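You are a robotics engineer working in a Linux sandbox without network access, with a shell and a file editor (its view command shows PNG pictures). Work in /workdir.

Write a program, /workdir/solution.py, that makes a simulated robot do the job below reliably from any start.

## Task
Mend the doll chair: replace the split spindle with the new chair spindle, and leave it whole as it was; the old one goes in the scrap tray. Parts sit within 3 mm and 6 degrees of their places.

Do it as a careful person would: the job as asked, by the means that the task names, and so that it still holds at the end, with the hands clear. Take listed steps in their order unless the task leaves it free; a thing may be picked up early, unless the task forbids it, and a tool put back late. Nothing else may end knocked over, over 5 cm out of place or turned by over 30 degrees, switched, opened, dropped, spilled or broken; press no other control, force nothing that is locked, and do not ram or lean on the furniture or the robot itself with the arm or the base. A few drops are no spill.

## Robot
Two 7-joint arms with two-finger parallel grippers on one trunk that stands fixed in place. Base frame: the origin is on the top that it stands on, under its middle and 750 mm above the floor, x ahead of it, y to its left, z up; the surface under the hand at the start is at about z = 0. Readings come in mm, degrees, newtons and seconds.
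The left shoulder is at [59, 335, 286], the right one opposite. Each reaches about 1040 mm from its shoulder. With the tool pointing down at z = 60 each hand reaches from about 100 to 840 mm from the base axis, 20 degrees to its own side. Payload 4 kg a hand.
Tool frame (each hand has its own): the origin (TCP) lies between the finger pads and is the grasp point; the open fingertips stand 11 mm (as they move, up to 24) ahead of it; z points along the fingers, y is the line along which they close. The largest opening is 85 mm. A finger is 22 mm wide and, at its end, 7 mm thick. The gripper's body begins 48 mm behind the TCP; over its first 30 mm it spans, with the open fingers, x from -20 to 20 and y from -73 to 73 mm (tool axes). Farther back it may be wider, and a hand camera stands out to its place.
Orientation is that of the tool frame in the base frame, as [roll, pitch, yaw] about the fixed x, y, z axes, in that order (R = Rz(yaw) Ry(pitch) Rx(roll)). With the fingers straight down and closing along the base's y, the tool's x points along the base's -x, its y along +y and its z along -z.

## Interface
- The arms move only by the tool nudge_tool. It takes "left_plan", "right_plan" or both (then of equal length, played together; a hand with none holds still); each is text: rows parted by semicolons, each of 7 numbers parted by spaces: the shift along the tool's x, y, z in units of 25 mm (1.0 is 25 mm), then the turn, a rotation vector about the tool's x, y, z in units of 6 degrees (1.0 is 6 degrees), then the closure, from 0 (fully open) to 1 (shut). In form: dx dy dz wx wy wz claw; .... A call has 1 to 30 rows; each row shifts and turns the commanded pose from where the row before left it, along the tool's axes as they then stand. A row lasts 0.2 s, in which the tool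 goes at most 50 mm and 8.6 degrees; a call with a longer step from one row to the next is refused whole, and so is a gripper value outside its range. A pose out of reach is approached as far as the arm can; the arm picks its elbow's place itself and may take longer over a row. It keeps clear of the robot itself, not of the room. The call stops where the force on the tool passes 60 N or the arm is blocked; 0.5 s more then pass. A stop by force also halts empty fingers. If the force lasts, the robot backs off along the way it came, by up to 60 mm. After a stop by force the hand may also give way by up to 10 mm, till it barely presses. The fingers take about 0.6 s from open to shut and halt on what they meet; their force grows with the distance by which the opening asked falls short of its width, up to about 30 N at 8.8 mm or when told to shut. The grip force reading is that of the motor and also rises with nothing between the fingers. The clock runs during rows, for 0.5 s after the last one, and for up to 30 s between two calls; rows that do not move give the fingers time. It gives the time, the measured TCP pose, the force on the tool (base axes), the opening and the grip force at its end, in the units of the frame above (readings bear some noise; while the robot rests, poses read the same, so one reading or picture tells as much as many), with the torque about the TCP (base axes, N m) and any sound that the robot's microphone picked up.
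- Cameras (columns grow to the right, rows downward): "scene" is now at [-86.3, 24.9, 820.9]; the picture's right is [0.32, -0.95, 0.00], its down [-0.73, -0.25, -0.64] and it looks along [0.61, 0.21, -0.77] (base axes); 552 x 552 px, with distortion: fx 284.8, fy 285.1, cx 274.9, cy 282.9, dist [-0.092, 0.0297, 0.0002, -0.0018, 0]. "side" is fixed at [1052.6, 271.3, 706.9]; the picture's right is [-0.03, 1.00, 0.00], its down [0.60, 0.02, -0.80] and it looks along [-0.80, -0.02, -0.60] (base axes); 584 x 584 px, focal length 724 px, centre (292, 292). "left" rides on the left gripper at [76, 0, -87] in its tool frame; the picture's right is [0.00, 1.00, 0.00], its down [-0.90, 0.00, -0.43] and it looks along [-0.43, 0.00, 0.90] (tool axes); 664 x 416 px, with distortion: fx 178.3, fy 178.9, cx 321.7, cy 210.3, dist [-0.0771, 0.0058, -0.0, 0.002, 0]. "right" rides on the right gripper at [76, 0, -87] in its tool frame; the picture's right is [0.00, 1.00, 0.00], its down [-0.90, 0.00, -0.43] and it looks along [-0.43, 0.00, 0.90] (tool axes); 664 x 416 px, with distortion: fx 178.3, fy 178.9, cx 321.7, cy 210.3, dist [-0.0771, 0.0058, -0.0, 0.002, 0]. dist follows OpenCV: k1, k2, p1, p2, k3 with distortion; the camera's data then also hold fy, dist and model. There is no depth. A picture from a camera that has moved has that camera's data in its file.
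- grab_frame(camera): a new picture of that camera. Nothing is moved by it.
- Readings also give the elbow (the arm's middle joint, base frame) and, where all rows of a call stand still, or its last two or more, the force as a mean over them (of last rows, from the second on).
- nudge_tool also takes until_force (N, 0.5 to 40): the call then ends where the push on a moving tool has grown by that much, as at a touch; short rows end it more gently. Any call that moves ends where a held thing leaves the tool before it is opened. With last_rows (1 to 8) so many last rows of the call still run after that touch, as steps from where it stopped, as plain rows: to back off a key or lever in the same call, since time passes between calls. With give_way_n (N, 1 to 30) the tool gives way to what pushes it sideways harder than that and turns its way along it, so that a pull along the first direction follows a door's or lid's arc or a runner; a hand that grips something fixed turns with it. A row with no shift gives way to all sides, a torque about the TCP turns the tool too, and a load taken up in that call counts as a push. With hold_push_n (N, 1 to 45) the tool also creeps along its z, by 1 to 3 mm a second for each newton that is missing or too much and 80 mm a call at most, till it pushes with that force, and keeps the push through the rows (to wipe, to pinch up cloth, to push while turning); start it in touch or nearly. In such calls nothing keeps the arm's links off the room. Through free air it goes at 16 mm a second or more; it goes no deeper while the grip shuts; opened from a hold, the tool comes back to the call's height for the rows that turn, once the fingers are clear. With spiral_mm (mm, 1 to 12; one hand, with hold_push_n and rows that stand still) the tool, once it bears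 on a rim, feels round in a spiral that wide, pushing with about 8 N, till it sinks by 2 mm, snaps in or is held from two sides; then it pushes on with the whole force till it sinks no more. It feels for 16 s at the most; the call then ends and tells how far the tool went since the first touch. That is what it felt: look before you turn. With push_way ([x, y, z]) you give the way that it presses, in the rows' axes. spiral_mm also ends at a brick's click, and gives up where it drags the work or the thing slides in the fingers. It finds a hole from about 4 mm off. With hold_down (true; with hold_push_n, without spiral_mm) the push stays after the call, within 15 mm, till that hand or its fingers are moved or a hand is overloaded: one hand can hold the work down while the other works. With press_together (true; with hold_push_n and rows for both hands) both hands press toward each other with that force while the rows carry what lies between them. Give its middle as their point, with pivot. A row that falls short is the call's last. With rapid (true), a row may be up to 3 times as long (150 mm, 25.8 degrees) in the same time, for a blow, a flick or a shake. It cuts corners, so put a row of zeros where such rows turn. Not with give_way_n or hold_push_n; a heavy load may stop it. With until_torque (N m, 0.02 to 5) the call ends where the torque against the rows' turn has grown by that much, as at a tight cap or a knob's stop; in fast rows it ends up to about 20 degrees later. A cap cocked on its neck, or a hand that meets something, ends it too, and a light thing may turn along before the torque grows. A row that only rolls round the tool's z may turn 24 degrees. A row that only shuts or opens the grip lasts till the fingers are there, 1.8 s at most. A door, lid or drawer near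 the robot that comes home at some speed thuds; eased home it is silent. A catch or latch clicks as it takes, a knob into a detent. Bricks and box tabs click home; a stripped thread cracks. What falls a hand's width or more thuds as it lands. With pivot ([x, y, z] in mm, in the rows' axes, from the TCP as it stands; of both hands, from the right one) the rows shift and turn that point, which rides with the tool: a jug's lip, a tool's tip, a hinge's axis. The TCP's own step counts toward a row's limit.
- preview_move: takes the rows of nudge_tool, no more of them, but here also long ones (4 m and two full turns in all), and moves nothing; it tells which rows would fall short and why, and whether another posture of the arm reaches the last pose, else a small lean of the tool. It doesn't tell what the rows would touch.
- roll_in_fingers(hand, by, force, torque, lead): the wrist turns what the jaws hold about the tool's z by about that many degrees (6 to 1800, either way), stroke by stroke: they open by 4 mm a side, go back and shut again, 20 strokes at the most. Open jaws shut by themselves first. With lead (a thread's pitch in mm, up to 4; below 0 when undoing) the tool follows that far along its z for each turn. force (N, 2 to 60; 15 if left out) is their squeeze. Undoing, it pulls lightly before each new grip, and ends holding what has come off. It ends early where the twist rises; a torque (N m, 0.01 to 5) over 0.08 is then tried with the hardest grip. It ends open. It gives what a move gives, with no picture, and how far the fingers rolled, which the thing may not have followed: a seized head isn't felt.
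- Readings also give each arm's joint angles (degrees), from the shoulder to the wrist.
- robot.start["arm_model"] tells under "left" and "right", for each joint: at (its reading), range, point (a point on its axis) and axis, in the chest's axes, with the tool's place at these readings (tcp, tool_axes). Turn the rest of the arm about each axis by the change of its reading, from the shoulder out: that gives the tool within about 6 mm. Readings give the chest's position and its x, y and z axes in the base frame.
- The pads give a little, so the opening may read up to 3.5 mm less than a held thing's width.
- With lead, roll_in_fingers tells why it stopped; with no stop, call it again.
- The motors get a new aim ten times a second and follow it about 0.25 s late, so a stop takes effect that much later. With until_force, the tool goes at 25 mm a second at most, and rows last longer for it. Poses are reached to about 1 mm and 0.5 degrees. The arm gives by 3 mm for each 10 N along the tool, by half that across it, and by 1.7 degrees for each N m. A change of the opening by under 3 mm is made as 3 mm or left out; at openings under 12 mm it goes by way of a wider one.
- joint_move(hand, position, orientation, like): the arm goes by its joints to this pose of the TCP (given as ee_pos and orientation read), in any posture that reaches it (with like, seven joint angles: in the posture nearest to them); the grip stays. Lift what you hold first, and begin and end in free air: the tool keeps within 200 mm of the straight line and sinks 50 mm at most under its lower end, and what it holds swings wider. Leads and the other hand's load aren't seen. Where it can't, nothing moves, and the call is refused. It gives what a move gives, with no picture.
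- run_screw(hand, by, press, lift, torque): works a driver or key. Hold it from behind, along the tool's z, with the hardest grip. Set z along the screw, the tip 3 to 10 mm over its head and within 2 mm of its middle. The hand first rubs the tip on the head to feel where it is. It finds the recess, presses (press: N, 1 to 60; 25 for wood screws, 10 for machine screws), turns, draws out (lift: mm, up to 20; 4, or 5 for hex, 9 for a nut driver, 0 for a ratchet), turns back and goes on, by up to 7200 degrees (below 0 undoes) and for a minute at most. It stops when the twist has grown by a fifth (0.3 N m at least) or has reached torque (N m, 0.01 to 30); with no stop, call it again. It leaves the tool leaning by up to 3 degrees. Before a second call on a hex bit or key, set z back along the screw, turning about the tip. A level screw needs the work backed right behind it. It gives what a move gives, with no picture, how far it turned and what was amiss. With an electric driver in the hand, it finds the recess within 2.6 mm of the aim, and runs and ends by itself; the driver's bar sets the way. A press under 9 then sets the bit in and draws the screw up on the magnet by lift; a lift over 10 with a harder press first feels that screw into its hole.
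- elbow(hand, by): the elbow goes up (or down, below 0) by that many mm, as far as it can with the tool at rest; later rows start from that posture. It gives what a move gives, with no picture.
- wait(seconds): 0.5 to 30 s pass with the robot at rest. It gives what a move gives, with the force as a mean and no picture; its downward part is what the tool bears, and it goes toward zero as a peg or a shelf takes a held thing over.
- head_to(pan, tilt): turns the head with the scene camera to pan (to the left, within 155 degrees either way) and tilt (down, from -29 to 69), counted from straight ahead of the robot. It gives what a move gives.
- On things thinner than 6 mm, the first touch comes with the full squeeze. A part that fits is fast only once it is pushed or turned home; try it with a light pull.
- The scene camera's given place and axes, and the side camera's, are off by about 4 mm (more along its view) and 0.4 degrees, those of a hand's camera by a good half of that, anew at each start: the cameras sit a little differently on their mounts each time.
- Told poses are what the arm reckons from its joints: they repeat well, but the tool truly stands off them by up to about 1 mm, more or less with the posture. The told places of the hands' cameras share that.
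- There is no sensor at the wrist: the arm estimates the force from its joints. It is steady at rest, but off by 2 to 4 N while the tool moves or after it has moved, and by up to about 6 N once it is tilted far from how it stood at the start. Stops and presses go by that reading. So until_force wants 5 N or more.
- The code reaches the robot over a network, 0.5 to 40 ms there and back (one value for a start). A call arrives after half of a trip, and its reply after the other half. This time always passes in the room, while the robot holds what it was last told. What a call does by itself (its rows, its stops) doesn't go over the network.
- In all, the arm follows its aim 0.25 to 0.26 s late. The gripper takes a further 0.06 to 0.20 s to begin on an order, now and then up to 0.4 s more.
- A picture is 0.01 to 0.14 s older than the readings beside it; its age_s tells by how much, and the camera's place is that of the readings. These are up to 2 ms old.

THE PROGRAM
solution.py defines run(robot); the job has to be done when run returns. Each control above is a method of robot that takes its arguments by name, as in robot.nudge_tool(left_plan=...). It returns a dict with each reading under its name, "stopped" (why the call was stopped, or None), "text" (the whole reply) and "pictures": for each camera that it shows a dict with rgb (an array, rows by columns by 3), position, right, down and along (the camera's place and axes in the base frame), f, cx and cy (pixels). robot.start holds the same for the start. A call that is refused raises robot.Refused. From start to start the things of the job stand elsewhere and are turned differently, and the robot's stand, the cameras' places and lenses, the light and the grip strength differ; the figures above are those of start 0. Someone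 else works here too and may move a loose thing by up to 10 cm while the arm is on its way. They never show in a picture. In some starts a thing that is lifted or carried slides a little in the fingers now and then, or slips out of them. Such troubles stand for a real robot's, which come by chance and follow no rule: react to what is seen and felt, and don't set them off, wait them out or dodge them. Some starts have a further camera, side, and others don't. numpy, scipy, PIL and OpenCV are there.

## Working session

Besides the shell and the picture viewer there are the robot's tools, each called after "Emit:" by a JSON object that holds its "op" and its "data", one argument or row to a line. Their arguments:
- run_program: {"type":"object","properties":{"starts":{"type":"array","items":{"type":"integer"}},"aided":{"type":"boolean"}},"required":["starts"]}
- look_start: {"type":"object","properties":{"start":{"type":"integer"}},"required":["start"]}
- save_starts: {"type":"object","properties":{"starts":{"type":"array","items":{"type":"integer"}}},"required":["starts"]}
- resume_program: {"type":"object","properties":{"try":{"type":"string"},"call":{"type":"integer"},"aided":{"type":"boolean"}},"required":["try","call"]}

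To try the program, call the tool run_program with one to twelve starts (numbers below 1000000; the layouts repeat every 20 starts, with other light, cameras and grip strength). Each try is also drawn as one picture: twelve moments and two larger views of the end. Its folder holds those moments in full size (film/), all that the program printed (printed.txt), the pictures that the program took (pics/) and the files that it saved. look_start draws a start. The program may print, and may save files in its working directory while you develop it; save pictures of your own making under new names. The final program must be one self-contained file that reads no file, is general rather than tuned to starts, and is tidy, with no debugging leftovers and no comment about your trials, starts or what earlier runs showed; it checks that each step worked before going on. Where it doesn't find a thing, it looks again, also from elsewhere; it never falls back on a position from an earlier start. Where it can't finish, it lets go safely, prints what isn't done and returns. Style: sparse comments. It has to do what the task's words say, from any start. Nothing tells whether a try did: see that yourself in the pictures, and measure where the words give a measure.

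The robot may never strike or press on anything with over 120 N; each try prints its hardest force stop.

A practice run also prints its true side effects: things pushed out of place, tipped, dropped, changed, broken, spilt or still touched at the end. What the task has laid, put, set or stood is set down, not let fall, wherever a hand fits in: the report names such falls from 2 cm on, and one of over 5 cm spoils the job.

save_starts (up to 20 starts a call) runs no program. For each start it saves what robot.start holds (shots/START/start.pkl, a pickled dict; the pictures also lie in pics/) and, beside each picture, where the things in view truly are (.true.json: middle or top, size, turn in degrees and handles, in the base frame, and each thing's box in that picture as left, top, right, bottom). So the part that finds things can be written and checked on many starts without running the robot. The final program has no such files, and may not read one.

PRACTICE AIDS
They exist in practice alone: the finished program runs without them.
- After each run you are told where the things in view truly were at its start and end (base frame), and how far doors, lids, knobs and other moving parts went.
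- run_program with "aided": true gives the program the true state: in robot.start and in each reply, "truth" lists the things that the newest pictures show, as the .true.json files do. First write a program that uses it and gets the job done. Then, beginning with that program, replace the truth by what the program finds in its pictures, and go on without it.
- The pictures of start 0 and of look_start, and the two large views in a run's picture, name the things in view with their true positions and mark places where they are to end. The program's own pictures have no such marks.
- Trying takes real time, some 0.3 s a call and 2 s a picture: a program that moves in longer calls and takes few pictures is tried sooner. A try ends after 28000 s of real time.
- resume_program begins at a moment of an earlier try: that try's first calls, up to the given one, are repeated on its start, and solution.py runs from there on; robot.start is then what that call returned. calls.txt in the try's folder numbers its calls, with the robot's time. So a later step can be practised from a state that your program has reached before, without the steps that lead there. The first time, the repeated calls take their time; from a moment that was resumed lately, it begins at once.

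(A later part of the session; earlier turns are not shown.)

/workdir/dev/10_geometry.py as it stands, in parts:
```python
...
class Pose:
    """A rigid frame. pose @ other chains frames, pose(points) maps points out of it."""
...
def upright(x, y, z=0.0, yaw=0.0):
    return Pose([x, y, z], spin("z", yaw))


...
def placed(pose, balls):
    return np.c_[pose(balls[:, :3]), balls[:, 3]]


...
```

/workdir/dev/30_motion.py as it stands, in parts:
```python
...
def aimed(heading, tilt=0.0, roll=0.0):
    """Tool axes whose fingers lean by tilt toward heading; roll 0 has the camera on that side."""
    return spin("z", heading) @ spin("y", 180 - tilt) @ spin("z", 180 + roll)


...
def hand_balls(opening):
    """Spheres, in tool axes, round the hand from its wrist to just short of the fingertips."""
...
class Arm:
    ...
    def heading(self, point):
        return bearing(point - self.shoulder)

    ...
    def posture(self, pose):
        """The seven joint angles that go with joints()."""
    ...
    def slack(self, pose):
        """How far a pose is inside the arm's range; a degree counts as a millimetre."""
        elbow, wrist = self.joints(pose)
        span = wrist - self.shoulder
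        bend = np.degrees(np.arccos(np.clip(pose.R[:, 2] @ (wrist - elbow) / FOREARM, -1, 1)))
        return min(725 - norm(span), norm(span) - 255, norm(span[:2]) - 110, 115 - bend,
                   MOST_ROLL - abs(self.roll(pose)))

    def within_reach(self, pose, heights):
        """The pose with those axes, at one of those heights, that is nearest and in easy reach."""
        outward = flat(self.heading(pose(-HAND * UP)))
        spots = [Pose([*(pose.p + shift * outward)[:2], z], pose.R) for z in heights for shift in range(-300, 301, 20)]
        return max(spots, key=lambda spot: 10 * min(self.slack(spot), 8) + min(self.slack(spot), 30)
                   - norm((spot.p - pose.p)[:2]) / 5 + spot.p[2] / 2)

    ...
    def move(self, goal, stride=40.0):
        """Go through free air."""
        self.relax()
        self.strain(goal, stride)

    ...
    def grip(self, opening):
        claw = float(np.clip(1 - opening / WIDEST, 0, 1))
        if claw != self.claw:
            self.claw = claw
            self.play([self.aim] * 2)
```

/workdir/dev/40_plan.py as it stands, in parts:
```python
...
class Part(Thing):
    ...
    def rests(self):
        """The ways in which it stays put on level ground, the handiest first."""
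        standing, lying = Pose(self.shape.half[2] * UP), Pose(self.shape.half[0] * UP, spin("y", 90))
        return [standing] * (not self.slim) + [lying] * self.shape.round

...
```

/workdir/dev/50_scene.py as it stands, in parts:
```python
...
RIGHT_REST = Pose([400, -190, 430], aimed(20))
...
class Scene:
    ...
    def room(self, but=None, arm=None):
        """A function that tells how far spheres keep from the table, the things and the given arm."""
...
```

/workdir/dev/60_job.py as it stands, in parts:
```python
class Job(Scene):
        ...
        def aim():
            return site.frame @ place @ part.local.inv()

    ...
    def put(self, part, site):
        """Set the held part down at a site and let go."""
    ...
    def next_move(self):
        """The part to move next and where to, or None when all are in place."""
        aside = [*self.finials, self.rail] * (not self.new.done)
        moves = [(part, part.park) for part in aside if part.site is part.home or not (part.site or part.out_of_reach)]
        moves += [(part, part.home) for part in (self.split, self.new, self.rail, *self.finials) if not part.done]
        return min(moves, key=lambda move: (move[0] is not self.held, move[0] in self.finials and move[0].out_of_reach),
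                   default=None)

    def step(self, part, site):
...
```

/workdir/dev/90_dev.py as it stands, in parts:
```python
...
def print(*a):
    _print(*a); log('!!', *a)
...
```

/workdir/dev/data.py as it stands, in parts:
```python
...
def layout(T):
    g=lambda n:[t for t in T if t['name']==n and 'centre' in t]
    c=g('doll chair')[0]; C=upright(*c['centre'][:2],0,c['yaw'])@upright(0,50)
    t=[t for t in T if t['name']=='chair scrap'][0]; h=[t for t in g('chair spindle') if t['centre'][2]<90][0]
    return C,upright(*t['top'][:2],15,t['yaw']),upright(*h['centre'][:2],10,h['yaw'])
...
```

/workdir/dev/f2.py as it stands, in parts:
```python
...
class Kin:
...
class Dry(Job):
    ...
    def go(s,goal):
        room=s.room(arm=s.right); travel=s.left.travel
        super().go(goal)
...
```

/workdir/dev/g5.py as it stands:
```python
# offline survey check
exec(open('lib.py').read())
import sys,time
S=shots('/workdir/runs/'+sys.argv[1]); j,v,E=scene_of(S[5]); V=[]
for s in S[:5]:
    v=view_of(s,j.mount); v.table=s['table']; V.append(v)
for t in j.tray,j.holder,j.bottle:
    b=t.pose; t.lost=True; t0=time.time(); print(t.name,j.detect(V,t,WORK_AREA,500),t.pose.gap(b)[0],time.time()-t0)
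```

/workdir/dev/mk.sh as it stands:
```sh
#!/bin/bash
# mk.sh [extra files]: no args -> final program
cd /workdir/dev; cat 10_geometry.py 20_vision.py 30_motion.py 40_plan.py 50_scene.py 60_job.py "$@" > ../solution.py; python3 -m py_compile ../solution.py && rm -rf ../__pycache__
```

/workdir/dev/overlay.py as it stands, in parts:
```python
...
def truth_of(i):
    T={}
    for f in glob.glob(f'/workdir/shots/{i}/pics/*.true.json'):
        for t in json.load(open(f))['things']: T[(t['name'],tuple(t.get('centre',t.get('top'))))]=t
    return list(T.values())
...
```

```bash
cd /workdir/dev; cat 50_scene.py; cat f3.py
```

```text
CAMERA = np.array([76.0, 0.0, -87.0])
RIGHT_REST = Pose([400, -190, 430], aimed(20))
WORK_AREA = SHOULDERS["left"] * [1, 1, 0] + 400 * flat(22)


class Scene:
    """The robot, the things of the job as last measured, and the ways of measuring them."""

    def __init__(self, robot):
        self.robot, self.readings = robot, dict(robot.start)
        self.left, self.right = (Arm(robot, side, self.readings) for side in ("left", "right"))
        self.mount, self.table, self.first_views, self.first_bodies = Pose(), None, [], []
        self.chair = chair = Thing("chair", (SEAT, upright(0, -50, 95.5)),
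                                   *[(POST, upright(u, 0, 173)) for u in (-60, 60)],
                                   *[(SPINDLE, upright(u, 0, 154)) for u in (-30, 30)])
        self.tray = Thing("scrap tray", (TRAY, upright(0, 0, 15)))
        self.holder = Thing("spindle holder", (HOLDER, upright(0, 0, 10)), (HOLDER_TOP, upright(0, 0, 19.2)))
        self.bottle = Thing("oil bottle", *BOTTLE)
        self.fixtures = [self.chair, self.tray, self.holder, self.bottle]

        self.finials = []
        for side in (-1, 1):
            peg = Site(chair, (side * 60, 0, 242.5), ALL_ROUND, depth=12)
            park = Site(chair, (side * 45, -71, SEAT_TOP + 11.5), ALL_ROUND, tolerance=(8, 8, 6))
            self.finials.append(Part("finial", FINIAL, 20, 38, FINIAL_GRASPS, peg, peg, park))
            self.finials[-1].fast = True
        top = Site(chair, (0, 0, 218), ALL_ROUND[:1], depth=38, hover=12)
        park = Site(chair, (0, -102, SEAT_TOP + 13), ALL_ROUND[:1], tolerance=(12, 8, 6), hover=30)
        self.rail = Part("crest rail", RAIL, 20, 36, RAIL_GRASPS, top, top, park)
        self.socket = Site(chair, (0, 0, 154), [spin("z", yaw) for yaw in range(30, 360, 60)], depth=12)
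        laid = [spin("z", yaw + skew) @ spin("y", 84) @ spin("z", roll)
                for yaw in (90, -90) for skew in (0, 12, -12) for roll in (0, 180)]
        scrap = Site(self.tray, (0, 0, 20), laid, tolerance=(36, 30, 15), hover=100)
        stand = Site(self.holder, (0, 0, 71), ALL_ROUND, depth=12)
        self.split = Part("split spindle", SPLIT, 12, 20, SPLIT_GRASPS, self.socket, scrap, scrap)
        self.new = Part("new spindle", SPINDLE, 12, 22, NEW_GRASPS, stand, self.socket, stand)
        self.parts = [*self.finials, self.rail, self.split, self.new]
        self.beside_socket = Site(chair, (0, -18, SEAT_TOP + 63), self.socket.stances, hover=20)
        self.new.likely, self.split.likely, self.split.sure = 0.12, 0.11, 0.14
        self.rail.likely, self.rail.sure, self.bottle.sure = 0.4, 0.45, 0.16

    @property
    def things(self):
        """All whose place is known."""
        every = self.fixtures + self.parts
        return [thing for thing in every if not any(other.lost and thing.rides(other) for other in every)]

    @property
    def held(self):
        return next((part for part in self.parts if part.carrier is self.left), None)

    def bodies(self, but=None):
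        things = [thing for thing in self.things if thing is not self.held and not thing.rides(but)]
        legs = [(LEGS, self.chair.pose @ upright(0, -50, 44))] * (self.chair in things)
        return [body for thing in things for body in thing.bodies()] + legs

    def room(self, but=None, arm=None):
        """A function that tells how far spheres keep from the table, the things and the given arm."""
        bodies = [(shape, pose.inv()) for shape, pose in self.bodies(but)]
        others = arm.balls() if arm else None

        def free(balls):
            points = balls[..., :3]
            nearest = np.min([points[..., 2]] + [shape.distance(into(points)) for shape, into in bodies], 0)
            return np.minimum(np.min(nearest - balls[..., 3], -1), clearance(balls, others) if arm else np.inf)
        return free

    def go(self, goal):
        """Take the left hand, with what it holds, to a pose."""
        left, room = self.left, self.room(arm=self.right)
        cargo = placed(self.held.local, self.held.shape.balls()) if self.held else np.zeros((0, 4))
        if angle(left.aim.R[:, 2], goal.R[:, 2]) < 20 and not left.wound_up:
            with contextlib.suppress(NoWay):
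                return left.travel(goal, room, cargo)
        left.travel(left.within_reach(left.aim, (400, 430)), room, cargo)
        left.swing(left.within_reach(goal, (400, 430)))
        left.travel(goal, room, cargo)

    def look(self):
        self.readings.update(self.robot.wait(seconds=0.5))
        self.check_grip()
        picture = self.robot.grab_frame(camera="left")["pictures"]["left"]
        view = View(picture, (self.left.pose, self.left.opening), self.right.balls(), self.mount)
        view.balance(self.table, self.bodies())
        self.table = view.table
        return view

    def check_grip(self):
        part = self.held
        if part and self.left.opening < part.width / 2:
            part.put(part.pose)
            part.lost = True
            raise Trouble(f"the {part.name} slipped out of the fingers")

    def spread(self, thing):
        """How far a thing may have strayed since it was last measured."""
        if thing is self.held:
            return np.array([2.0, 0.7, 0.5 if thing.shape.round else 1.5, 0.5, thing.shape.half.max() / 25, 0.3])
        if thing in self.parts and thing.site and thing.site.depth:
            return np.array([0.7, 0.7, 0.3, 0.5, 0.5, 0.2])
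        return sliding(thing.pose, 4.0)

    def measure(self, *things):
        """Measure things in a new picture. Gives those that don't show where they were."""
        views, missing, things = [self.look()], [], list(filter(None, things))
        before = [thing.local for thing in things]
        fit(views, self.things, {thing: self.spread(thing) for thing in things}, (4, 2.5, 1.5))
        for thing, local in zip(things, before):
            if thing is self.held:
                self.measure_held(views, local)
            elif support(views, self.things, thing) < thing.likely:
                thing.local = local
                missing.append(thing)
        return missing

    def confirm(self, *things):
        """Measure things, and search for the first that isn't where it was."""
        for thing in self.measure(*things)[:1]:
            if thing in self.parts:
                self.seek(thing)
            else:
                self.find(thing, [])

    def measure_held(self, views, local):
        """Try whether the held part has slid or swung further than a plain fit follows.

        On a slim part a slide along the fingers looks like one across them, so that is left to touch.
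        """
        part = self.held
        tries = [(support(views, self.things, part) + 0.05 * (not part.slid), part.local)]
        depths = [0] if part.shape.round else range(-10, 16, 5)
        swings = [0] if part in self.finials else range(-6, 7, 3)
        if tries[0][0] < part.sure + 0.25:
            for x, z, swing in itertools.product(range(-12, 13, 4), depths, swings):
                part.local = Pose([x, 0, z], spin("y", swing)) @ local
                fit(views, self.things, {part: self.spread(part)}, (3, 1.5))
                tries.append((support(views, self.things, part) - norm([x, z, swing]) / 400, part.local))
        part.local = max(tries, key=lambda entry: entry[0])[1]
        part.slid |= part.local.gap(local)[0] > 2.5

    def tour(self, tools):
        """Look from each of these poses that the hand can get to."""
        for tool in tools:
            if clearance(self.left.balls(tool, WIDEST), self.right.balls()) > 15:
                with contextlib.suppress(NoWay):
                    self.go(tool)
                    yield self.look()

    def vantages(self, middle):
        """Poses from which the table round middle is seen."""
        left = self.left
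        for aside, out in (-22, 0), (22, 0), (0, 130), (0, -130), (-55, 0), (55, 0):
            heading = np.clip(left.heading(middle) + aside, -40, 120)
            radius = norm((middle - left.shoulder)[:2]) - 70 + out
            yield left.within_reach(Pose(left.shoulder + max(radius, 150) * flat(heading), aimed(heading, 10)), [470])

    def close_ups(self, part):
        """Two poses from which a part is seen from nearby, from unlike sides."""
        room, spot = self.room(but=part, arm=self.right), part.pose.p
        tools = [Pose(spot + height * UP + aside * flat(heading), aimed(heading))
                 for height in (100, 150, 220, 300) for aside in (0, 50) for heading in range(0, 360, 30)]
        tools = [tool for tool in tools if self.left.slack(tool) > 5 and room(placed(tool, hand_balls(40))) > 12
                 and room(chain(tool(CAMERA), spot + 10 * UP, 3)) > -2]
        for _ in range(2):
            if tools:
                best = min(tools, key=lambda tool: norm(tool.p - spot) + self.left.aim.gap(tool)[1] / 10)
                tools = [tool for tool in tools if tool.gap(best)[1] > 140]
                yield best

    def guesses(self, views, thing, middle, reach):
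        """Poses worth a closer check, best first, each with its contrast and what the thing would rest on."""
        others, found = self.bodies(thing), []
        if thing not in self.parts:
            thing.put(Pose())
            bodies = [body for other in self.things if other.rides(thing) for body in other.bodies()]
            step = 4 if thing in (self.chair, self.tray) else 3
            return [(*guess, None) for guess in sweep(views, bodies, others, middle, reach, step, 4)]
        room = self.room(but=thing)
        tops = [(None, 0.0, Pose(middle), [reach, reach]),
                (self.chair, SEAT_TOP, self.chair.pose @ upright(0, -50), SEAT.half[:2]),
                (self.tray, TRAY_FLOOR, self.tray.pose, TRAY.half[:2])]
        for carrier, floor, centre, half in tops:
            for rest in (landing.moved(floor * UP) for landing in thing.landings()):
                for contrast, spot in sweep(views, [(thing.shape, rest)], others, centre.p,
                                            max(half) + thing.shape.half.max(), 2.5, 8):
                    pose = spot @ rest
                    core = placed(pose, thing.shape.balls()) * [1, 1, 1, 0]
                    inside = np.all(np.abs(centre.inv()(pose.p)[:2]) < half) and norm((pose.p - middle)[:2]) < reach
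                    steady = room(core[len(core) // 2:]) < thing.shape.half.min() + 4
                    seen = any(view.sees(core[:, :3], others).mean() > 0.6 for view in views)
                    if inside and steady and seen and room(core) > 0:
                        found.append((contrast, pose, carrier))
        return sorted(found, key=lambda guess: norm((guess[1].p - middle)[:2]) / 700 * (thing in self.finials) - guess[0])

    def best_fit(self, views, thing, middle, reach, head_start=0.0):
        """The support, carrier and pose of a thing's best match. Its present pose, if any, may have a head start."""
        before = thing.carrier, thing.local, thing.lost
        starts = [(head_start, thing.pose, thing.carrier)] * (not thing.lost)
        thing.lost, tries = False, [(0.0, *before[:2])]
        starts += [(0.0, pose, carrier) for _, pose, carrier in self.guesses(views, thing, middle, reach)[:4]]
        slim, room = thing in (self.split, self.new), self.room(but=thing)

        def refine(bonus, carrier, poses):
            for pose in poses:
                thing.put(pose, carrier)
                spread = np.hypot(sliding(pose, 8.0), slim * np.array([2, 2, 0, 2, 2, 0]))
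                fit(views, self.things, {thing: spread}, (4, 3, 2, 1.5))
                if not slim or room(placed(thing.pose, chain(-30 * UP, 30 * UP, 4))) > 0:
                    doubt = 0.06 * (slim and carrier is self.chair and pose.lean > 45)  # the seat has like edges
                    tries.append((support(views, self.things, thing) + bonus - doubt, carrier, thing.local))

        for bonus, start, carrier in starts:
            refine(bonus, carrier, thing.variants(start))
        _, thing.carrier, thing.local = max(tries, key=lambda entry: entry[0])
        if slim and thing.pose.lean > 45:
            floor = {self.chair: SEAT_TOP, self.tray: TRAY_FLOOR}.get(thing.carrier, 0.0)
            line = upright(*thing.pose.p[:2], 0, bearing(thing.pose.R[:, 2]))
            refine(0.0, thing.carrier, [bedded(line @ upright(along, 0, floor), room) for along in range(-48, 49, 4)])
        thing.carrier, thing.local, thing.lost = before
        return max(tries, key=lambda entry: entry[0])

    def detect(self, views, thing, middle, reach):
        """Put a fixture where the pictures bear it out best, if they do so well enough."""
        score, *place = self.best_fit(views, thing, middle, reach, thing.sure - thing.likely)
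        if score >= thing.sure:
            thing.carrier, thing.local, thing.lost = *place, False
        return score >= thing.sure

    def find(self, thing, views):
        """Search for a fixture in the given pictures, then in more from other places, nearby first."""
        middle, reach = (WORK_AREA, 500) if thing.lost else (thing.pose.p, 140)
        if len(views) > 1 and self.detect(views, thing, middle, reach):
            return
        for count, view in enumerate(self.tour(self.vantages(middle))):
            views.append(view)
            if count and self.detect(views, thing, middle, min(reach + 80 * (count - 1), 500)):
                return
        raise NotFound(f"the {thing.name} was not found")

    def leads(self, part):
        """Where a missing part may be: where it was, in a site near there, where the first pictures have changed."""
        middle, changes, tried = part.pose.p, [], []
        if not part.lost:
            yield part.pose, part.carrier
        for site in dict.fromkeys(part.sites):
            vacant = all(other.site is not site for other in self.parts)
            if site.depth and vacant and norm((site.pose().p - middle)[:2]) < 100:
                yield site.pose(), site.carrier
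        moved = [other for other in self.parts if other.site is not other.origin]
        moved = ([(other.shape, other.origin.pose()) for other in moved]
                 + [(other.shape, other.pose) for other in moved if other is not part])
        for batch in self.first_views[:2], self.first_views[2:]:
            for old in batch:
                self.left.grip(old.grip[1])
                changes += [Change(view, old, self.first_bodies, moved) for view in self.tour([old.grip[0]])]
            self.left.grip(40)
            for contrast, pose, carrier in self.guesses(changes, part, middle, 350):
                if contrast > 0.15 and len(tried) <= len(changes) and all(norm(pose.p - spot) > 45 for spot in tried):
                    tried.append(pose.p)
                    yield pose, carrier

    def seek(self, part):
        """Search for a part. One that shows clearly nowhere else is taken to be where it was last felt."""
        before, clear = (part.carrier, part.local, part.lost), part.sure + 0.1
        found = [(part.sure if part.lost else clear, *before)]
        for pose, carrier in self.leads(part):
            head_start = clear - part.likely if len(found) == 1 and not part.lost else 0.0
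            part.put(pose, carrier)
            part.lost = False
            views = list(self.tour(self.close_ups(part)))
            score, *place = self.best_fit(views, part, pose.p, 30, head_start) if views else (0.0, *before[:2])
            score -= 0.03 * sum(norm(failed.p - pose.p) < 80 for failed in part.failed_grips)
            found.append((score, *place, False))
            part.carrier, part.local, part.lost = before
            if score > clear:
                break
        _, part.carrier, part.local, part.lost = max(found, key=lambda entry: entry[0])
        if part.lost:
            part.sure *= 0.8
            raise NotFound(f"the {part.name} was not found")
        part.site = next((site for site in part.sites if site.holds(part.pose)), None)

    def clear_spot(self, part):
        """The middle of a wide patch of bare table within easy reach."""
        grid = lattice(WORK_AREA, 400, 10)
        spots, bare = grid.reshape(-1, 3), np.zeros(grid.size // 3, np.uint8)
        for view in self.first_views:
            some = view.sees(spots, self.first_bodies)
            bare[some] |= view.match(spots[some], "table") > 0.5
        width = 10 * cv2.distanceTransform(np.pad(bare.reshape(grid.shape[:2]), 1), cv2.DIST_L2, 5)[1:-1, 1:-1]
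        gaps = np.min([shape.distance(pose.inv()(spots)) for shape, pose in self.bodies(part)], 0)
        effort = np.abs(norm((spots - self.left.shoulder)[:, :2]) - 450) / 4 + norm(spots - part.pose.p) / 15
        return spots[np.argmax(np.minimum(np.minimum(width.ravel(), gaps - 30), 130) - effort)]

    def survey(self):
        """Find the chair, the camera's true seat on the hand, the tray and the new spindle."""
        left, chair = self.left, self.chair
        self.right.claw = 1.0
        self.right.move(RIGHT_REST)
        for thing in self.fixtures:
            thing.lost = True
        views = []
        self.find(chair, views)
        left.grip(40)
        for turn in (110, 0, -110):
            heading = left.heading(chair.pose.p) + turn
            self.go(left.within_reach(Pose(chair.pose([0, -20, 0]) - 45 * flat(heading), aimed(heading)), [320]))
            views.append(self.look())
        fit(views, self.things, {chair: sliding(chair.pose, 10)}, (8, 5, 3, 2, 1.5, 1.5), np.repeat([2.0, 0.3], 3))
        if min(support([view], self.things, chair) for view in views[-3:]) < chair.sure:
            raise Trouble("the pictures of the chair don't agree")
        self.mount = views[0].told.inv() @ views[0].camera
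        self.spot_split(views)
        for thing in self.tray, self.holder:
            self.find(thing, views)
        self.detect(views, self.bottle, WORK_AREA, 550)
        self.first_views, self.first_bodies = views, self.bodies()

    def spot_split(self, views):
        """The split spindle is the darkest of the three."""
        places, lightness = (-30, 0, 30), []
        for u in places:
            points = self.chair.pose([[u, 0, z] for z in range(120, 190, 4)])
            others = [body for body in self.bodies() if norm(body[1].p - self.chair.pose([u, 0, 154])) > 10]
            tones = [view.sample(view.tone, view.project(points[view.sees(points, others)])) - view.table
                     for view in views]
            lightness.append(np.vstack(tones).mean() if any(map(len, tones)) else np.inf)
        split = places[np.argmin(lightness)]
        self.chair.pieces[3:] = [(SPINDLE, upright(u, 0, 154)) for u in places if u != split]
        self.socket.point = (split, 0, 154)
        self.split.local = Pose(self.socket.point)
# kinematic test of the recovery from random stray poses: f3.py seed count [part names]
import sys
__name__='x'; argv=sys.argv; sys.argv=argv[:1]; exec(open('f2.py').read()); sys.argv=argv
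rng=np.random.default_rng(int(sys.argv[1])); names=sys.argv[3:] or ['finial','rail','split','new']
for n in range(int(sys.argv[2])):
    i=int(rng.integers(20)); T=truth_of(i); C,t,h=layout(T); K=Kin(i); K.cmd={}; J=K.J=Dry(K)
    b=[x for x in T if x['name']=='oil bottle']; b=b[0]['centre'] if b else (900,-300)
    for th,p in zip(J.fixtures,(C,upright(*t.p[:2],0,t.yaw),upright(*h.p[:2],0,h.yaw),upright(*b[:2]))): th.put(p); th.lost=False
    J.right.claw=1.; J.right.move(RIGHT_REST); J.left.grip(40); J.go(J.left.within_reach(Pose(C.p,aimed(J.left.heading(C.p))),[400]))
    name=names[n%len(names)]; back=bool(rng.integers(2)); part=J.finials[0] if name=='finial' else getattr(J,name)
    def at(p,site): p.site=site; p.put(site.pose() if site.carrier is not J.tray else J.tray.pose@upright(0,0,5,90)@p.rests()[0],site.carrier); p.fast=False
    for f in J.finials: at(f,f.park)
    if name!='finial' or back: at(J.rail,J.rail.park)
    if name=='new' or (back and name!='split'): at(J.split,J.split.home)
    if back and name in('finial','rail'): at(J.new,J.socket)
    if back and name=='finial': at(J.rail,J.rail.home)
    room=J.room(but=part)
    while True:
        seat=rng.random()<(.5 if name in('finial','rail') else .25)
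        p=C([rng.uniform(-72,72),rng.uniform(-114,15),0]) if seat else C([0,-30,0])+flat(rng.uniform(0,360))*rng.uniform(60,190)
        rests=part.rests(); rest=rests[rng.integers(len(rests))].moved(SEAT_TOP*seat*UP)
        pose=upright(*p[:2],0,C.yaw+rng.normal()*20 if name=='rail' else rng.uniform(0,360))@rest
        core=placed(pose,part.shape.balls()); core[:,3]=part.shape.half.min()-1
        if room(core)>0 and J.left.slack(Pose(pose.p+[0,0,30],aimed(J.left.heading(pose.p))))>0: break
    part.put(pose,J.chair if seat else None); part.site=None
    out=[]; t0=time.time(); K.worst=99; err=''
    for f in J.finials: f.fast=False
    errs=[]
    for _ in range(40):
        m=J.next_move()
        if not m or (part.done and len(out)): break
        try:
            J.step(*m)
            if m[0] is part: out.append(f'{J.left.aim.lean:.0f}'+('' if J.held else 'L' if not part.site.carrier else 'P' if part.site is not part.home else '.'))
        except Trouble as e:
            errs.append(str(e)); out.append('x' if m[0] is part else 'X')
            if len(errs)>8: err=errs[-1]; break
    else: err='LOOP'
    print('FAIL' if err else 'ok  ',i,name,'back' if back else 'out ',C.inv()(pose.p).round(),'lean',round(pose.lean),'yaw',round(wrap(bearing(pose.R[:,2] if pose.lean>45 else pose.R[:,0])-C.yaw)),' '.join(out),err,'slack',round(K.worst),f'{time.time()-t0:.0f}s',flush=True)
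```

```bash
cd /workdir/dev; cat f2.py; cat 90_dev.py; cat sm.py
```

```text
# kinematic dry run of the whole job (no vision): f2.py first step [jitter seed]
exec(open('lib.py').read())
import sys,time
class Kin:
    class Refused(Exception): pass
    def __init__(s,i): s.start=start(i); s.rows=0; s.worst=99
    def set(s,arm,pose):
        R={arm.side+'_ee_pos':pose.p,arm.side+'_orientation':Rotation.from_matrix(pose.R).as_euler('xyz',degrees=True),arm.side+'_elbow':arm.joints(pose)[0],arm.side+'_joint angles':arm.posture(pose),'stopped':None,'text':''}
        return R
    def nudge_tool(s,left_plan=None,right_plan=None,until_force=0):
        J=s.J; arm=J.left if left_plan else J.right; pose=s.cmd.get(arm.side) or arm.pose
        for r in (left_plan or right_plan).split(';'):
            r=np.array(r.split(),float); assert norm(r[:3])*25<=50 and norm(r[3:6])*6<=8.6,r
            pose=pose.stepped(np.r_[r[:3]*25,r[3:6]*6]); s.rows+=1
            if arm is J.left and arm.slack(pose)<s.worst:
                import traceback; s.worst=arm.slack(pose); s.where=' '.join(f.name for f in traceback.extract_stack()[2:-2])+f' {pose.p.round()} lean {pose.lean:.0f} '+str(np.round(arm.posture(pose)))
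        s.cmd[arm.side]=pose; R=s.set(arm,pose)
        near=min(J.parts,key=lambda p:norm(p.pose.p-pose.p)-40*(p.width<15 and pose.p[2]<215 and not J.rail.site is J.rail.home)) if not J.held else J.held
        R[arm.side+'_grip_width']=(s.target.width if arm is J.left else 0) if r[6]==1 else (1-r[6])*85.3
        R['text']='heard: snap' if until_force>15 else 'heard: pop' if sys._getframe(3).f_code.co_name=='loosen' and not until_force else ''
        return R
    def preview_move(s,**k): return dict(text='')
    def joint_move(s,hand,position,orientation,like):
        s.cmd[hand]=Pose(position,Rotation.from_euler('xyz',orientation,degrees=True).as_matrix()); return s.set(s.J.left,s.cmd[hand])
class Dry(Job):
    def look(s): return None
    def measure(s,*a,**k): return []
    def press(s,*a): pass
    def touch_down(s,goal,hover): s.left.move(goal.moved(min(hover,30)*UP)); s.left.move(goal); return 0.0
    def clear_spot(s,part):
        grid=lattice(WORK_AREA,400,10); spots=grid.reshape(-1,3)
        gaps=np.min([shape.distance(pose.inv()(spots)) for shape,pose in s.bodies(part)],0)
        return spots[np.argmax(np.minimum(np.minimum(spots[:,1]-150,gaps-30),130)-np.abs(norm((spots-s.left.shoulder)[:,:2])-450)/4-norm(spots-part.pose.p)/15)]
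    def seize(s,part,*a): s.robot.target=part; super().seize(part,*a)
    def find(s,thing,views):
        if thing is s.chair:
            for _ in zip(range(2),s.tour(s.vantages(WORK_AREA))): pass
        thing.put(s.true[thing.name]); thing.lost=False
    def detect(s,views,thing,*a): s.find(thing,views)
    def spot_split(s,v): pass
    def go(s,goal):
        room=s.room(arm=s.right); travel=s.left.travel
        super().go(goal)
def fit(*a,**k): pass
def support(*a): return 1
_cw=cheapest_way; LOG=[]
def cheapest_way(t,a,b):
    w=_cw(t,a,b)
    if w: LOG.append(max(t[c] for c in w[2:-2]) if len(w)>4 else 0)
    return w
class V: told=camera=Pose()
Dry.look=lambda s:V
rng=np.random.default_rng(int(sys.argv[3])) if len(sys.argv)>3 else None
for i in range(int(sys.argv[1]),20,int(sys.argv[2])) if __name__=='__main__' else ():
    t0=time.time(); T=truth_of(i); C,t,h=layout(T); K=Kin(i); K.cmd={}; J=K.J=Dry(K); LOG.clear()
    b=[x for x in T if x['name']=='oil bottle']; b=b[0]['centre'] if b else (900,-300)
    J.true={'chair':C,'scrap tray':upright(*t.p[:2],0,t.yaw),'spindle holder':upright(*h.p[:2],0,h.yaw),'oil bottle':upright(*b[:2])}
    if rng:
        k=['chair','scrap tray','spindle holder'][i%3]
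        for _ in range(100):
            new=J.true[k].moved(flat(rng.uniform(0,360))*rng.uniform(40,100))@upright(0,0,0,rng.uniform(-20,20)); P={**J.true,k:new}
            ctr={n:(p([0,-50,0]) if n=='chair' else p.p) for n,p in P.items()}; rad={'chair':100,'scrap tray':75,'spindle holder':35,'oil bottle':20}
            if all(norm(ctr[k]-ctr[n])>rad[k]+rad[n] for n in P if n!=k): J.true[k]=new; break
    J.mend(); J.withdraw(); J.report()
    print(i,'rows',K.rows,'slack',round(K.worst,1),'tolls',np.sort(LOG)[-3:].round(),K.where if K.worst<-1 and 'vantages' not in K.where else '',J.true['chair'].p.round(),round(J.true['chair'].yaw),flush=True)


import pickle, builtins, time, traceback
_print = builtins.print
def log(*a):
    with open('log.txt', 'a') as f: _print(*a, file=f)
def print(*a):
    _print(*a); log('!!', *a)
np.set_printoptions(precision=1, suppress=True, linewidth=200)
TRUE = {'finial': 'walnut finial', 'new spindle': 'chair spindle', 'chair': 'doll chair'}
class Spy:
    def __init__(self, robot):
        self.r, self.start, self.Refused, self.truth, self.pic, self.n = robot, robot.start, robot.Refused, [], None, 0
    def __getattr__(self, name):
        def call(**k):
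            self.n += 1
            try: r = getattr(self.r, name)(**k)
            except self.Refused as e:
                log('      # refused', name, e); raise
            if name == 'grab_frame': self.truth, self.pic = r.get('truth') or [], r['pictures']['left']
            else:
                tail = [x for x in r['text'].split('\n') if not re.match(r'(t:|left_|right_|chest|head pan|left joints|right joints|stops so|every row)', x)]
                if tail: log('      #', self.n, r.get('t'), name[:5], ' | '.join(tail).replace('the force on the tool changed by as much as was asked', 'touch').split('; the commanded')[0][:200])
            return r
        return call
class Dev(Job):
    shots = []
    def state(self):
        every = [self.chair, self.tray, self.holder, *self.parts, self.bottle]
        return [(t.local.p, t.local.R, 'left' if t.carrier is self.left else every.index(t.carrier) if t.carrier else None, t.lost,
                 t.sites.index(t.site) if getattr(t, 'site', None) in getattr(t, 'sites', ()) else None) for t in every]
    def look(self):
        v = super().look()
        self.shots.append(dict(tag=self.tag, pic=self.robot.pic, truth=self.robot.truth, state=self.state(), mount=(self.mount.p, self.mount.R), table=v.table, n=self.robot.n,
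                               readings={k: x for k, x in self.readings.items() if k.startswith(('left', 'right'))}))
        self.view = v
        return v
    def error(self, t):
        p = t.pose([0, -50, 122] if t is self.chair else [0, 0, 15] if t is self.tray else [0, 0, 10] if t is self.holder else [0, 0, 45] if t is self.bottle else [0, 0, 0])
        c = [np.array(x['centre']) - p for x in self.robot.truth if x['name'] == TRUE.get(t.name, t.name) and 'centre' in x]
        return min(c, key=norm) if c else ''
    def choose_grasp(self, part, site):
        t0 = time.process_time(); r = super().choose_grasp(part, site)
        if part.site not in part.sites:
            k = next(i for i, g in enumerate(part.grasps) if g[0] is r[1]); tool = r[0] @ r[1]; room = self.room(but=part)
            log('  ? detect: grasp', part.name, 'at', self.chair.pose.inv()(part.pose.p).round(), 'no', k, 'lean', round(tool.lean), 'open', r[2], 'to', np.round(r[3].point), 'free', round(room(placed(tool, hand_balls(r[2]))), 1), f'{time.process_time() - t0:.0f}s')
        return r
    def measure(self, *things, **kw):
        things = list(filter(None, things))
        before = [t.pose if t is not self.held else t.local for t in things]; self.tag = 'confirm ' + ','.join(t.name for t in things)
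        k = len(self.shots)
        try: return super().measure(*things, **kw)
        finally:
            if len(self.shots) > k:
                self.shots[k]['after'] = self.state(); self.shots[k]['things'] = [[self.chair, self.tray, self.holder, *self.parts, self.bottle].index(t) for t in things]
                log('   ', k, *[f"{t.name[:5]}{'*' * (t is self.held)} s{support([self.view], self.things, t):.2f} d{'%.1f/%.1f' % b.gap(t.pose if t is not self.held else t.local)} e{self.error(t)}" for t, b in zip(things, before)])
    def seek(self, part):
        self.tag = 'seek ' + part.name; log('  seek', part.name, 'shot', len(self.shots)); super().seek(part)
    def guesses(self, views, thing, *a):
        g = super().guesses(views, thing, *a)
        if views and isinstance(views[0], Change):
            log('  leads', len(views), *[f'{c:.2f}{p.p.round()}' for c, p, _ in g[:4]], 'true', [(x['centre'], x.get('tilt'), self.chair.pose.inv()(x['centre']).round()) for x in self.robot.truth if x['name'] == TRUE.get(thing.name, thing.name) and (x['centre'][2] < 150 or thing is not self.new)])
        return g
    def detect(self, views, thing, *a):
        t0 = time.process_time(); ok = super().detect(views, thing, *a)
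        log('  ? detect', thing.name, len(views), ok, ok and round(support(views, self.things, thing), 2), thing.pose.p, round(thing.pose.lean), 'e', self.error(thing), f'{time.process_time() - t0:.0f}s')
        return ok
    def best_fit(self, views, thing, *a):
        r = super().best_fit(views, thing, *a)
        if thing in self.parts:
            b = thing.carrier, thing.local; thing.carrier, thing.local = r[1:]
            log('  ? detect', thing.name, len(views), f'{r[0]:.2f}', thing.pose.p, round(thing.pose.lean), 'e', self.error(thing)); thing.carrier, thing.local = b
        return r
    def step(self, part, site):
        log('step', self.robot.n, self.readings['t'], part.name, 'held' * (part is self.held), '->', site.point, 'w', self.left.opening, np.round(self.readings['left_joint angles']).astype(int))
        super().step(part, site)
    def press(self, force, unloaded):
        super().press(force, unloaded); log('  press', self.right.force - unloaded, self.right.pose.p)
def run(robot):
    job = Dev(Spy(robot)); job.tag = 'survey'
    try:
        hook(job); job.mend(); job.withdraw(); job.report()
    except Exception:
        log(traceback.format_exc()); raise
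    finally:
        log('end', job.robot.n, job.readings['t'], 'cpu', round(time.process_time()), 'mount', job.mount.p); pickle.dump(job.shots, open('shots.pkl', 'wb'))
def hook(job):
    """drop parts on purpose, to try the recovery. DROPS: (name, number of the carry)"""
    if not DROPS: return
    rng = np.random.default_rng(int(abs(job.left.pose.p[0] * 1000 + job.right.pose.p[1] * 77)) + SEED)
    todo, play, seize, count, armed = list(DROPS), job.left.play, job.seize, {}, []
    def seizing(part, *a):
        seize(part, *a); armed.clear()
        if part.fast or (job.right.pose.p[2] < 300): return
        count[part.name] = count.get(part.name, 0) + 1
        if due := [d for d in todo if d[0] == part.name and count[part.name] >= d[1]]: armed.extend([job.left.pose.p, due[0]])
    def cut(poses, **k):
        part = job.held
        far = [i for i, p in enumerate(poses) if armed and part and norm((p.p - armed[0])[:2]) > 6 and i and (part is not job.split or norm((p.p - job.tray.pose.p)[:2]) > 70)]
        if far and not k and len(poses) > 4:
            todo.remove(armed[1]); armed.clear()
            play(poses[:rng.choice(far) + 1]); job.left.grip(part.width + 14); job.left.grip(0)
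            log('DROP', part.name, job.robot.n, part.pose.p, 'chair', job.chair.pose.inv()(part.pose.p)); job.check_grip()
        return play(poses, **k)
    job.left.play, job.seize = cut, seizing
DROPS, SEED = [], 0
"""summary of dev logs: sm.py 022"""
import sys,glob,re,numpy as np
for d in sorted(glob.glob(f'/workdir/runs/{sys.argv[1]}_*'),key=lambda d:int(d.split('start')[1])):
    try: L=open(d+'/log.txt').read().split('\n')
    except Exception as e: print(d,e); continue
    low={}; out=[]; touches=0; step=''
    for l in L+['step']:
        if l.startswith('step'):
            if touches>2: out.append(f'   {touches} touches in {step}')
            touches=0; step=l[:60]
        if '#' in l and 'touch' in l and 'snap' not in l: touches+=1
        elif l.startswith('!!') or 'Traceback' in l or 'Error' in l or ('? detect' in l and step) or ('#' in l and not re.search('pop|snap|touch',l)): out.append(l[:170])
        for n,h,s,dd,da in re.findall(r'(\w[\w ]{3}\w)(\*?) s([\d.]+) d([\d.]+)/([\d.]+)',l):
            low[n+h]=min(low.get(n+h,9),float(s))
            if float(dd)>3 or float(da)>2.5: out.append(l[:170])
    print(d[-12:].split('_')[1],[l for l in L if l.startswith('end')][-1:],' '.join(f'{k[:3]}{"*"*(k[-1]=="*")}{v:.2f}'.replace('0.','.') for k,v in low.items()))
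    prev=None
    for o in out[:int(sys.argv[2]) if len(sys.argv)>2 else 12]:
        if o!=prev: print('   ',o)
        prev=o
```

```bash
cd /workdir/dev; export OMP_NUM_THREADS=1; ./mk.sh 90_dev.py; cat lib.py | head -30; (time python3 f2.py 1 10) 2>&1 | tail -6; (time python3 g5.py 029_start54) 2>&1 | tail -8
```

```text
import os
for f in('10_geometry.py','20_vision.py','30_motion.py','40_plan.py','50_scene.py','60_job.py','overlay.py','data.py'): exec(open('/workdir/dev/'+f).read())
np.set_printoptions(precision=2,suppress=True,linewidth=200)
RUNS=sorted(glob.glob('/workdir/runs/015_start0')+glob.glob('/workdir/runs/016_*')+glob.glob('/workdir/runs/018_*'))
def shots(run): return pickle.load(open(run+'/shots.pkl','rb'))
def lab(im,t):
    im=np.ascontiguousarray(im); cv2.putText(im,t,(4,14),0,.5,(255,255,0),1); return im
def track(run):
    """yield (shot, view, dict name->list of (shape,pose)) using the truth"""
    mem={}
    for s in shots(run):
        g={}
        for t in s['truth'] or []: g.setdefault(t['name'],[]).append(t)
        mem.update(g)
        if not all(k in mem for k in('doll chair','chair scrap')): continue
        c=mem['doll chair'][0]; C=upright(*c['centre'][:2],0,c['yaw'])@upright(0,50)
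        W={'seat':[(SEAT,C@upright(0,-50,95.5))],'post':[(POST,C@upright(u,0,173)) for u in(-60,60)]}
        def P(t): return Pose(t['centre'],spin('z',t['yaw'])@(spin('y',90) if t.get('tilt',0)>60 else np.eye(3)))
        for n,sh in(('chair spindle',SPINDLE),('split spindle',SPLIT),('crest rail',RAIL),('walnut finial',FINIAL),('spindle holder',HOLDER)):
            W[n]=[(sh,P(t)) for t in g.get(n,[])]
        t=mem['chair scrap'][0]; W['tray']=[(TRAY,upright(*t['top'][:2],15,t['yaw']))]
        R=s['readings']; ra=Arm(None,'right',R)
        v=View(s['pic'],(pose_of(R,'left'),R['left_grip_width']),ra.balls())
        yield s,v,W,C
def view_of(s,mount=None):
    R=s['readings']; return View(s['pic'],(pose_of(R,'left'),R['left_grip_width']),Arm(None,'right',R).balls(),mount)
def world():
    W={}
    W['chair']=c=Thing('chair',(SEAT,upright(0,-50,95.5)),*[(POST,upright(u,0,173)) for u in(-60,60)],*[(SPINDLE,upright(u,0,154)) for u in(-30,30)])
    W['tray']=Thing('tray',(TRAY,upright(0,0,15))); W['holder']=Thing('holder',(HOLDER,upright(0,0,10)),(HOLDER_TOP,upright(0,0,19.2)))
1 rows 812 slack -3.8 tolls [11. 12. 13.] survey find tour go go travel [246. 293. 493.] lean 0 [ 13. -14.   0.  84.   0. 110. 159.] [550. 231.   0.] 59
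11 rows 824 slack 5.7 tolls [11. 12. 13.]  [607. 286.   0.] -7

real	0m8.909s
user	0m8.835s
sys	0m0.060s
scrap tray True 8.261873662006925e-13 2.405846357345581
spindle holder True 2.4116620165382783e-13 10.133793830871582
oil bottle True 0.1833343318512557 11.953462839126587

real	0m24.876s
user	0m23.563s
sys	0m1.291s
```

```bash
cd /workdir/dev; export OMP_NUM_THREADS=1; (time timeout 500 python3 f3.py 11 24 finial rail) 2>&1 | cut -c1-200 | tail -30
```

```text
ok   2 finial out  [  2. -28. 114.] lean 90 yaw -43 45 45P 0 0.  slack -6 1s
ok   5 rail out  [ 19. 101.  13.] lean 0 yaw -13 35 35P 0 0.  slack 7 1s
ok   15 finial back [ -26. -102.  113.] lean 90 yaw 3 20 20L 45 45P 0 0.  slack 5 2s
FAIL 3 rail out  [31. 35. 13.] lean 0 yaw -4 x x x x x x x x x the crest rail lies where it can't be taken slack 2 1s
ok   16 finial out  [-27. -18. 114.] lean 90 yaw 13 45 45L 45 45P 0 0.  slack 5 2s
ok   2 rail out  [-123.   56.   13.] lean 0 yaw 8 0 0P 0 0.  slack 3 1s
ok   11 finial back [ 18. -95. 113.] lean 90 yaw -70 0 0L 45 45P 0 0.  slack 9 1s
ok   8 rail back [ 53. -32. 116.] lean 0 yaw -9 0 0L 0 0.  slack 22 0s
ok   17 finial out  [120. -35.  10.] lean 90 yaw -125 45 45L 45 45P 0 0.  slack 5 2s
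ok   0 rail back [-177.  -16.   13.] lean 0 yaw 2 0 0.  slack 16 0s
ok   14 finial out  [ 54. -25. 113.] lean 90 yaw -147 25 25L 45 45P 0 0.  slack 2 2s
ok   14 rail out  [   9. -106.  116.] lean 0 yaw 6 0 0P 0 0.  slack 4 1s
ok   15 finial back [  28. -151.   10.] lean 90 yaw -49 20 20L 45 45P 0 0.  slack 8 1s
ok   10 rail out  [29. 95. 13.] lean 0 yaw 19 0 0P 0 0.  slack 5 1s
ok   17 finial back [-12. -87. 114.] lean 90 yaw 141 0 0L 45 45P 0 0.  slack 14 1s
ok   14 rail out  [-146.   28.   13.] lean 0 yaw 35 0 0P 0 0.  slack 4 1s
ok   5 finial out  [-110. -128.   10.] lean 90 yaw 142 45 45P 0 0.  slack 3 2s
ok   6 rail out  [-48. -37. 116.] lean 0 yaw 3 35 35P 0 0.  slack 3 1s
ok   9 finial out  [ 103. -157.   10.] lean 90 yaw 144 0 0L 45 45P 0 0.  slack 10 2s
ok   18 rail back [ -14. -109.  116.] lean 0 yaw 6 0 0.  slack 12 0s
ok   17 finial out  [ -5. -21. 114.] lean 90 yaw 77 45 45L 45 45P 0 0.  slack -5 2s
ok   8 rail back [-70. -38. 116.] lean 0 yaw 8 35 35P 0 0.  slack 17 0s
ok   13 finial out  [  41. -112.  113.] lean 90 yaw -44 0 0L 45 45P 0 0.  slack 2 3s
ok   16 rail back [-87.  87.  13.] lean 0 yaw -18 0 0.  slack 11 0s

real	0m33.204s
user	0m33.051s
sys	0m0.078s
```

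```bash
cd /workdir/dev; export OMP_NUM_THREADS=1; (timeout 280 python3 f3.py 3 110 finial > o0.txt 2>&1 &  timeout 280 python3 f3.py 4 110 finial > o1.txt 2>&1; wait); cat o0.txt o1.txt | grep -c ok; cat o0.txt o1.txt | grep -E "FAIL|X|x" | cut -c1-200
```

```text
182
FAIL 12 finial back [  6. -23. 114.] lean 90 yaw 180 25 25L x x x x x x x x x the finial lies where it can't be taken slack 6 4s
FAIL 1 finial back [122.  -3.  10.] lean 90 yaw 114 25 25L 45 45P x x x x x x x x x the left hand has no free way slack 6 2s
FAIL 1 finial out  [  14. -208.   10.] lean 90 yaw 180 45 45P X X X X X X X X X the crest rail lies where it can't be taken slack 9 1s
ok   7 finial out  [-42. -22. 114.] lean 90 yaw 100 x 20 20L 45 45P 0 0.  slack 5 2s
FAIL 1 finial back [  99. -117.   10.] lean 90 yaw -167 20 20L 45 45P x x x x x x x x x the left hand has no free way slack 9 2s
FAIL 12 finial back [ 21. -89. 114.] lean 90 yaw 168 25 25L x x x x x x x x x the finial lies where it can't be taken slack 6 4s
FAIL 8 finial back [ 66. -22. 113.] lean 90 yaw 177 25 25L x x x x x x x x x the finial lies where it can't be taken slack 6 3s
ok   17 finial out  [ -5. -93. 114.] lean 90 yaw 156 x 0 0L 45 45P 0 0.  slack 8 3s
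FAIL 1 finial back [-50.  88.  10.] lean 90 yaw -32 0 0L 45 45P x x x x x x x x x the left hand has no free way slack 5 2s
ok   5 finial out  [-10.  64.  10.] lean 90 yaw -113 45 45L x 45 45P 0 0.  slack 2 2s
FAIL 1 finial back [-170.    6.   10.] lean 90 yaw -31 20 20L 45 45P x x x x x x x x x the left hand has no free way slack 5 3s
FAIL 1 finial back [ -8. -41. 114.] lean 90 yaw 158 25 25L 45 45P x x x x x x x x x the left hand has no free way slack 3 2s
FAIL 6 finial back [ 19. -20. 114.] lean 90 yaw -69 x x x x x x x x x the finial lies where it can't be taken slack 20 1s
FAIL 1 finial out  [93. 26. 10.] lean 90 yaw 134 25 25L 45 45P x x x x x x x x x the left hand has no free way slack 6 3s
ok   10 finial out  [67. 38. 10.] lean 90 yaw 135 x x x 25 25L 45 45P 0 0.  slack 5 2s
FAIL 5 finial back [  96. -100.   10.] lean 90 yaw -121 x x x x x x x x x the finial lies where it can't be taken slack 13 1s
FAIL 16 finial out  [ -77. -195.   10.] lean 90 yaw 154 x x x x x x x x x the finial lies where it can't be taken slack 9 2s
FAIL 15 finial out  [100. -18.  10.] lean 90 yaw -88 x x x x x x x x x the finial lies where it can't be taken slack 8 2s
ok   7 finial out  [ 29. -39. 114.] lean 90 yaw 138 x x x x 25 25L 45 45P 0 0.  slack 6 3s
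FAIL 1 finial back [123.  47.  10.] lean 90 yaw 168 20 20L 45 45P x x x x x x x x x the left hand has no free way slack 9 2s
FAIL 1 finial out  [-121.  -31.   10.] lean 90 yaw -75 25 25L 45 45P x x x x x x x x x the left hand has no free way slack 5 3s
FAIL 5 finial out  [ 41. -24. 113.] lean 90 yaw 130 x x x x x x x x x the finial lies where it can't be taken slack 7 2s
FAIL 4 finial out  [-96. -92.  10.] lean 90 yaw -70 x x x x x x x x x the finial lies where it can't be taken slack 8 2s
ok   13 finial out  [ 46. -38. 114.] lean 90 yaw -144 x x x x 45 45P 0 0.  slack 2 2s
FAIL 3 finial out  [ 97. -32.  10.] lean 90 yaw -41 x x x x x x x x x the finial lies where it can't be taken slack 2 2s
FAIL 9 finial back [   4. -136.   10.] lean 90 yaw -160 x x x x x x x x x the finial lies where it can't be taken slack 20 1s
FAIL 18 finial back [ 61. -25. 114.] lean 90 yaw -157 x x x x x x x x x the finial lies where it can't be taken slack 12 1s
ok   6 finial out  [-184.  -55.   10.] lean 90 yaw 142 x x x x x x 20 20L 45 45P 0 0.  slack 3 8s
FAIL 7 finial out  [ 37. -16. 114.] lean 90 yaw 180 x x x x x x x x x the finial lies where it can't be taken slack 8 2s
FAIL 19 finial back [11. 36. 10.] lean 90 yaw 61 x x x x x x x x x the finial lies where it can't be taken slack 19 1s
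FAIL 1 finial out  [   0. -186.   10.] lean 90 yaw 157 0 0L 45 45P x x x x x x x x x the left hand has no free way slack 9 3s
FAIL 7 finial out  [ 57. -37. 113.] lean 90 yaw 169 x x x x x x x x x the finial lies where it can't be taken slack 8 2s
FAIL 2 finial out  [-61. -33. 114.] lean 90 yaw 128 25 25L x x x x x x x x x the finial lies where it can't be taken slack 3 4s
FAIL 7 finial out  [-29. -32. 114.] lean 90 yaw -156 x x x x x x x x x the finial lies where it can't be taken slack 8 2s
FAIL 1 finial back [165. -63.  10.] lean 90 yaw 28 45 45P x x x x x x x x x the left hand has no free way slack 9 2s
ok   3 finial back [-175.  -25.   10.] lean 90 yaw -157 x 0 0L 45 45P 0 0.  slack 10 2s
FAIL 1 finial back [-41. -17. 114.] lean 90 yaw 87 x x x x x x x x x the finial lies where it can't be taken slack 16 1s
FAIL 2 finial back [-58.  36.  10.] lean 90 yaw -18 x x x x x x x x x the finial lies where it can't be taken slack 23 1s
ok   5 finial out  [33. 67. 10.] lean 90 yaw -173 x x x 25 25L 45 45P 0 0.  slack 6 2s
FAIL 16 finial out  [107. -21.  10.] lean 90 yaw 61 x x x x x x x x x the finial lies where it can't be taken slack 9 2s
FAIL 8 finial back [135.  37.  10.] lean 90 yaw -110 20 20L x x x x x x x x x the finial lies where it can't be taken slack 17 3s
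FAIL 1 finial back [ 15. -94. 114.] lean 90 yaw -73 0 0L 45 45P x x x x x x x x x the left hand has no free way slack 5 3s
FAIL 18 finial back [  95. -106.   10.] lean 90 yaw -112 x x x x x x x x x the finial lies where it can't be taken slack 12 1s
FAIL 5 finial back [107.  15.  10.] lean 90 yaw 94 x x x x x x x x x the finial lies where it can't be taken slack 13 1s
FAIL 1 finial out  [ -77. -151.   10.] lean 90 yaw 142 x x x x x x x x x the finial lies where it can't be taken slack 10 2s
FAIL 6 finial back [-15. -16. 114.] lean 90 yaw -116 x x x x x x x x x the finial lies where it can't be taken slack 20 1s
FAIL 4 finial back [ 11. -23. 113.] lean 90 yaw 98 x x x x x x x x x the finial lies where it can't be taken slack 8 1s
```

```bash
cd /workdir/dev; export OMP_NUM_THREADS=1; cat > f4.py <<'EOF'
import sys
__name__='x'; argv=sys.argv; sys.argv=argv[:1]; exec(open('f2.py').read()); sys.argv=argv
i=1; T=truth_of(i); C,t,h=layout(T); K=Kin(i); K.cmd={}; J=K.J=Dry(K)
b=[x for x in T if x['name']=='oil bottle']; b=b[0]['centre'] if b else (900,-300)
for th,p in zip(J.fixtures,(C,upright(*t.p[:2],0,t.yaw),upright(*h.p[:2],0,h.yaw),upright(*b[:2]))): th.put(p); th.lost=False
J.right.claw=1.; J.right.move(RIGHT_REST); J.left.grip(40); J.go(J.left.within_reach(Pose(C.p,aimed(J.left.heading(C.p))),[400]))
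part=J.finials[0]
def at(p,site): p.site=site; p.put(site.pose(),site.carrier); p.fast=False
for f in J.finials: at(f,f.park)
pose=upright(*C([93,26,0])[:2],0,C.yaw+134)@part.rests()[1]
part.put(pose); part.site=None
for _ in range(8):
    m=J.next_move()
    try: J.step(*m); print(m[0].name, J.left.aim.p, J.left.aim.lean, J.left.slack(J.left.aim), np.round(J.left.posture(J.left.aim)))
    except Trouble as e:
        import traceback; traceback.print_exc(limit=-4)
        L=J.left; w=L.within_reach(L.aim,(400,430)); room=J.room(arm=J.right); r0=J.room()
        print(w.p,L.slack(w),room(placed(w,hand_balls(38))),r0(placed(w,hand_balls(38))))
        for s in np.linspace(0,1,8):
            p=Pose(L.aim.p+s*(w.p-L.aim.p),w.R); print(p.p,L.slack(p),room(placed(p,hand_balls(38))),r0(placed(p,hand_balls(38))))
        break
EOF
python3 f4.py
```

```text
finial [569.62 350.42  78.96] 24.999999999999996 65.41691368051883 [-17.  43.   0.  94. -34.  50. -63.]
finial [376.15 691.37  68.96] 24.999999999996827 37.05292646231861 [-54.  54.   0.  71.  -9.  78. -18.]
crest rail [550.14 230.75 288.  ] 7.016709298534876e-15 36.11360095333221 [ 12.  28.   0.  74.   0.  79. -71.]
crest rail [637.57 178.22 180.  ] 7.016709298534876e-15 41.85275338009308 [ 15.  45.   0.  61.   0.  73. -74.]
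split spindle [542.18 239.   236.03] 54.99999999999999 68.78256823779407 [-16.  21.   0. 127.  89. -46. -41.]
split spindle [383.77 254.64  77.49] 29.000000000000004 59.61156719728439 [ 41.  31.   0. 132.  59.  34.  32.]
new spindle [484. 507. 153.] 7.0167092985348775e-15 61.85140323262989 [-22.  30.   0.  97.  -0.  53.  58.]
new spindle [550.14 230.75 251.  ] 7.01569473522774e-15 42.2509542245689 [12. 29.  0. 78.  0. 73. 79.]
```

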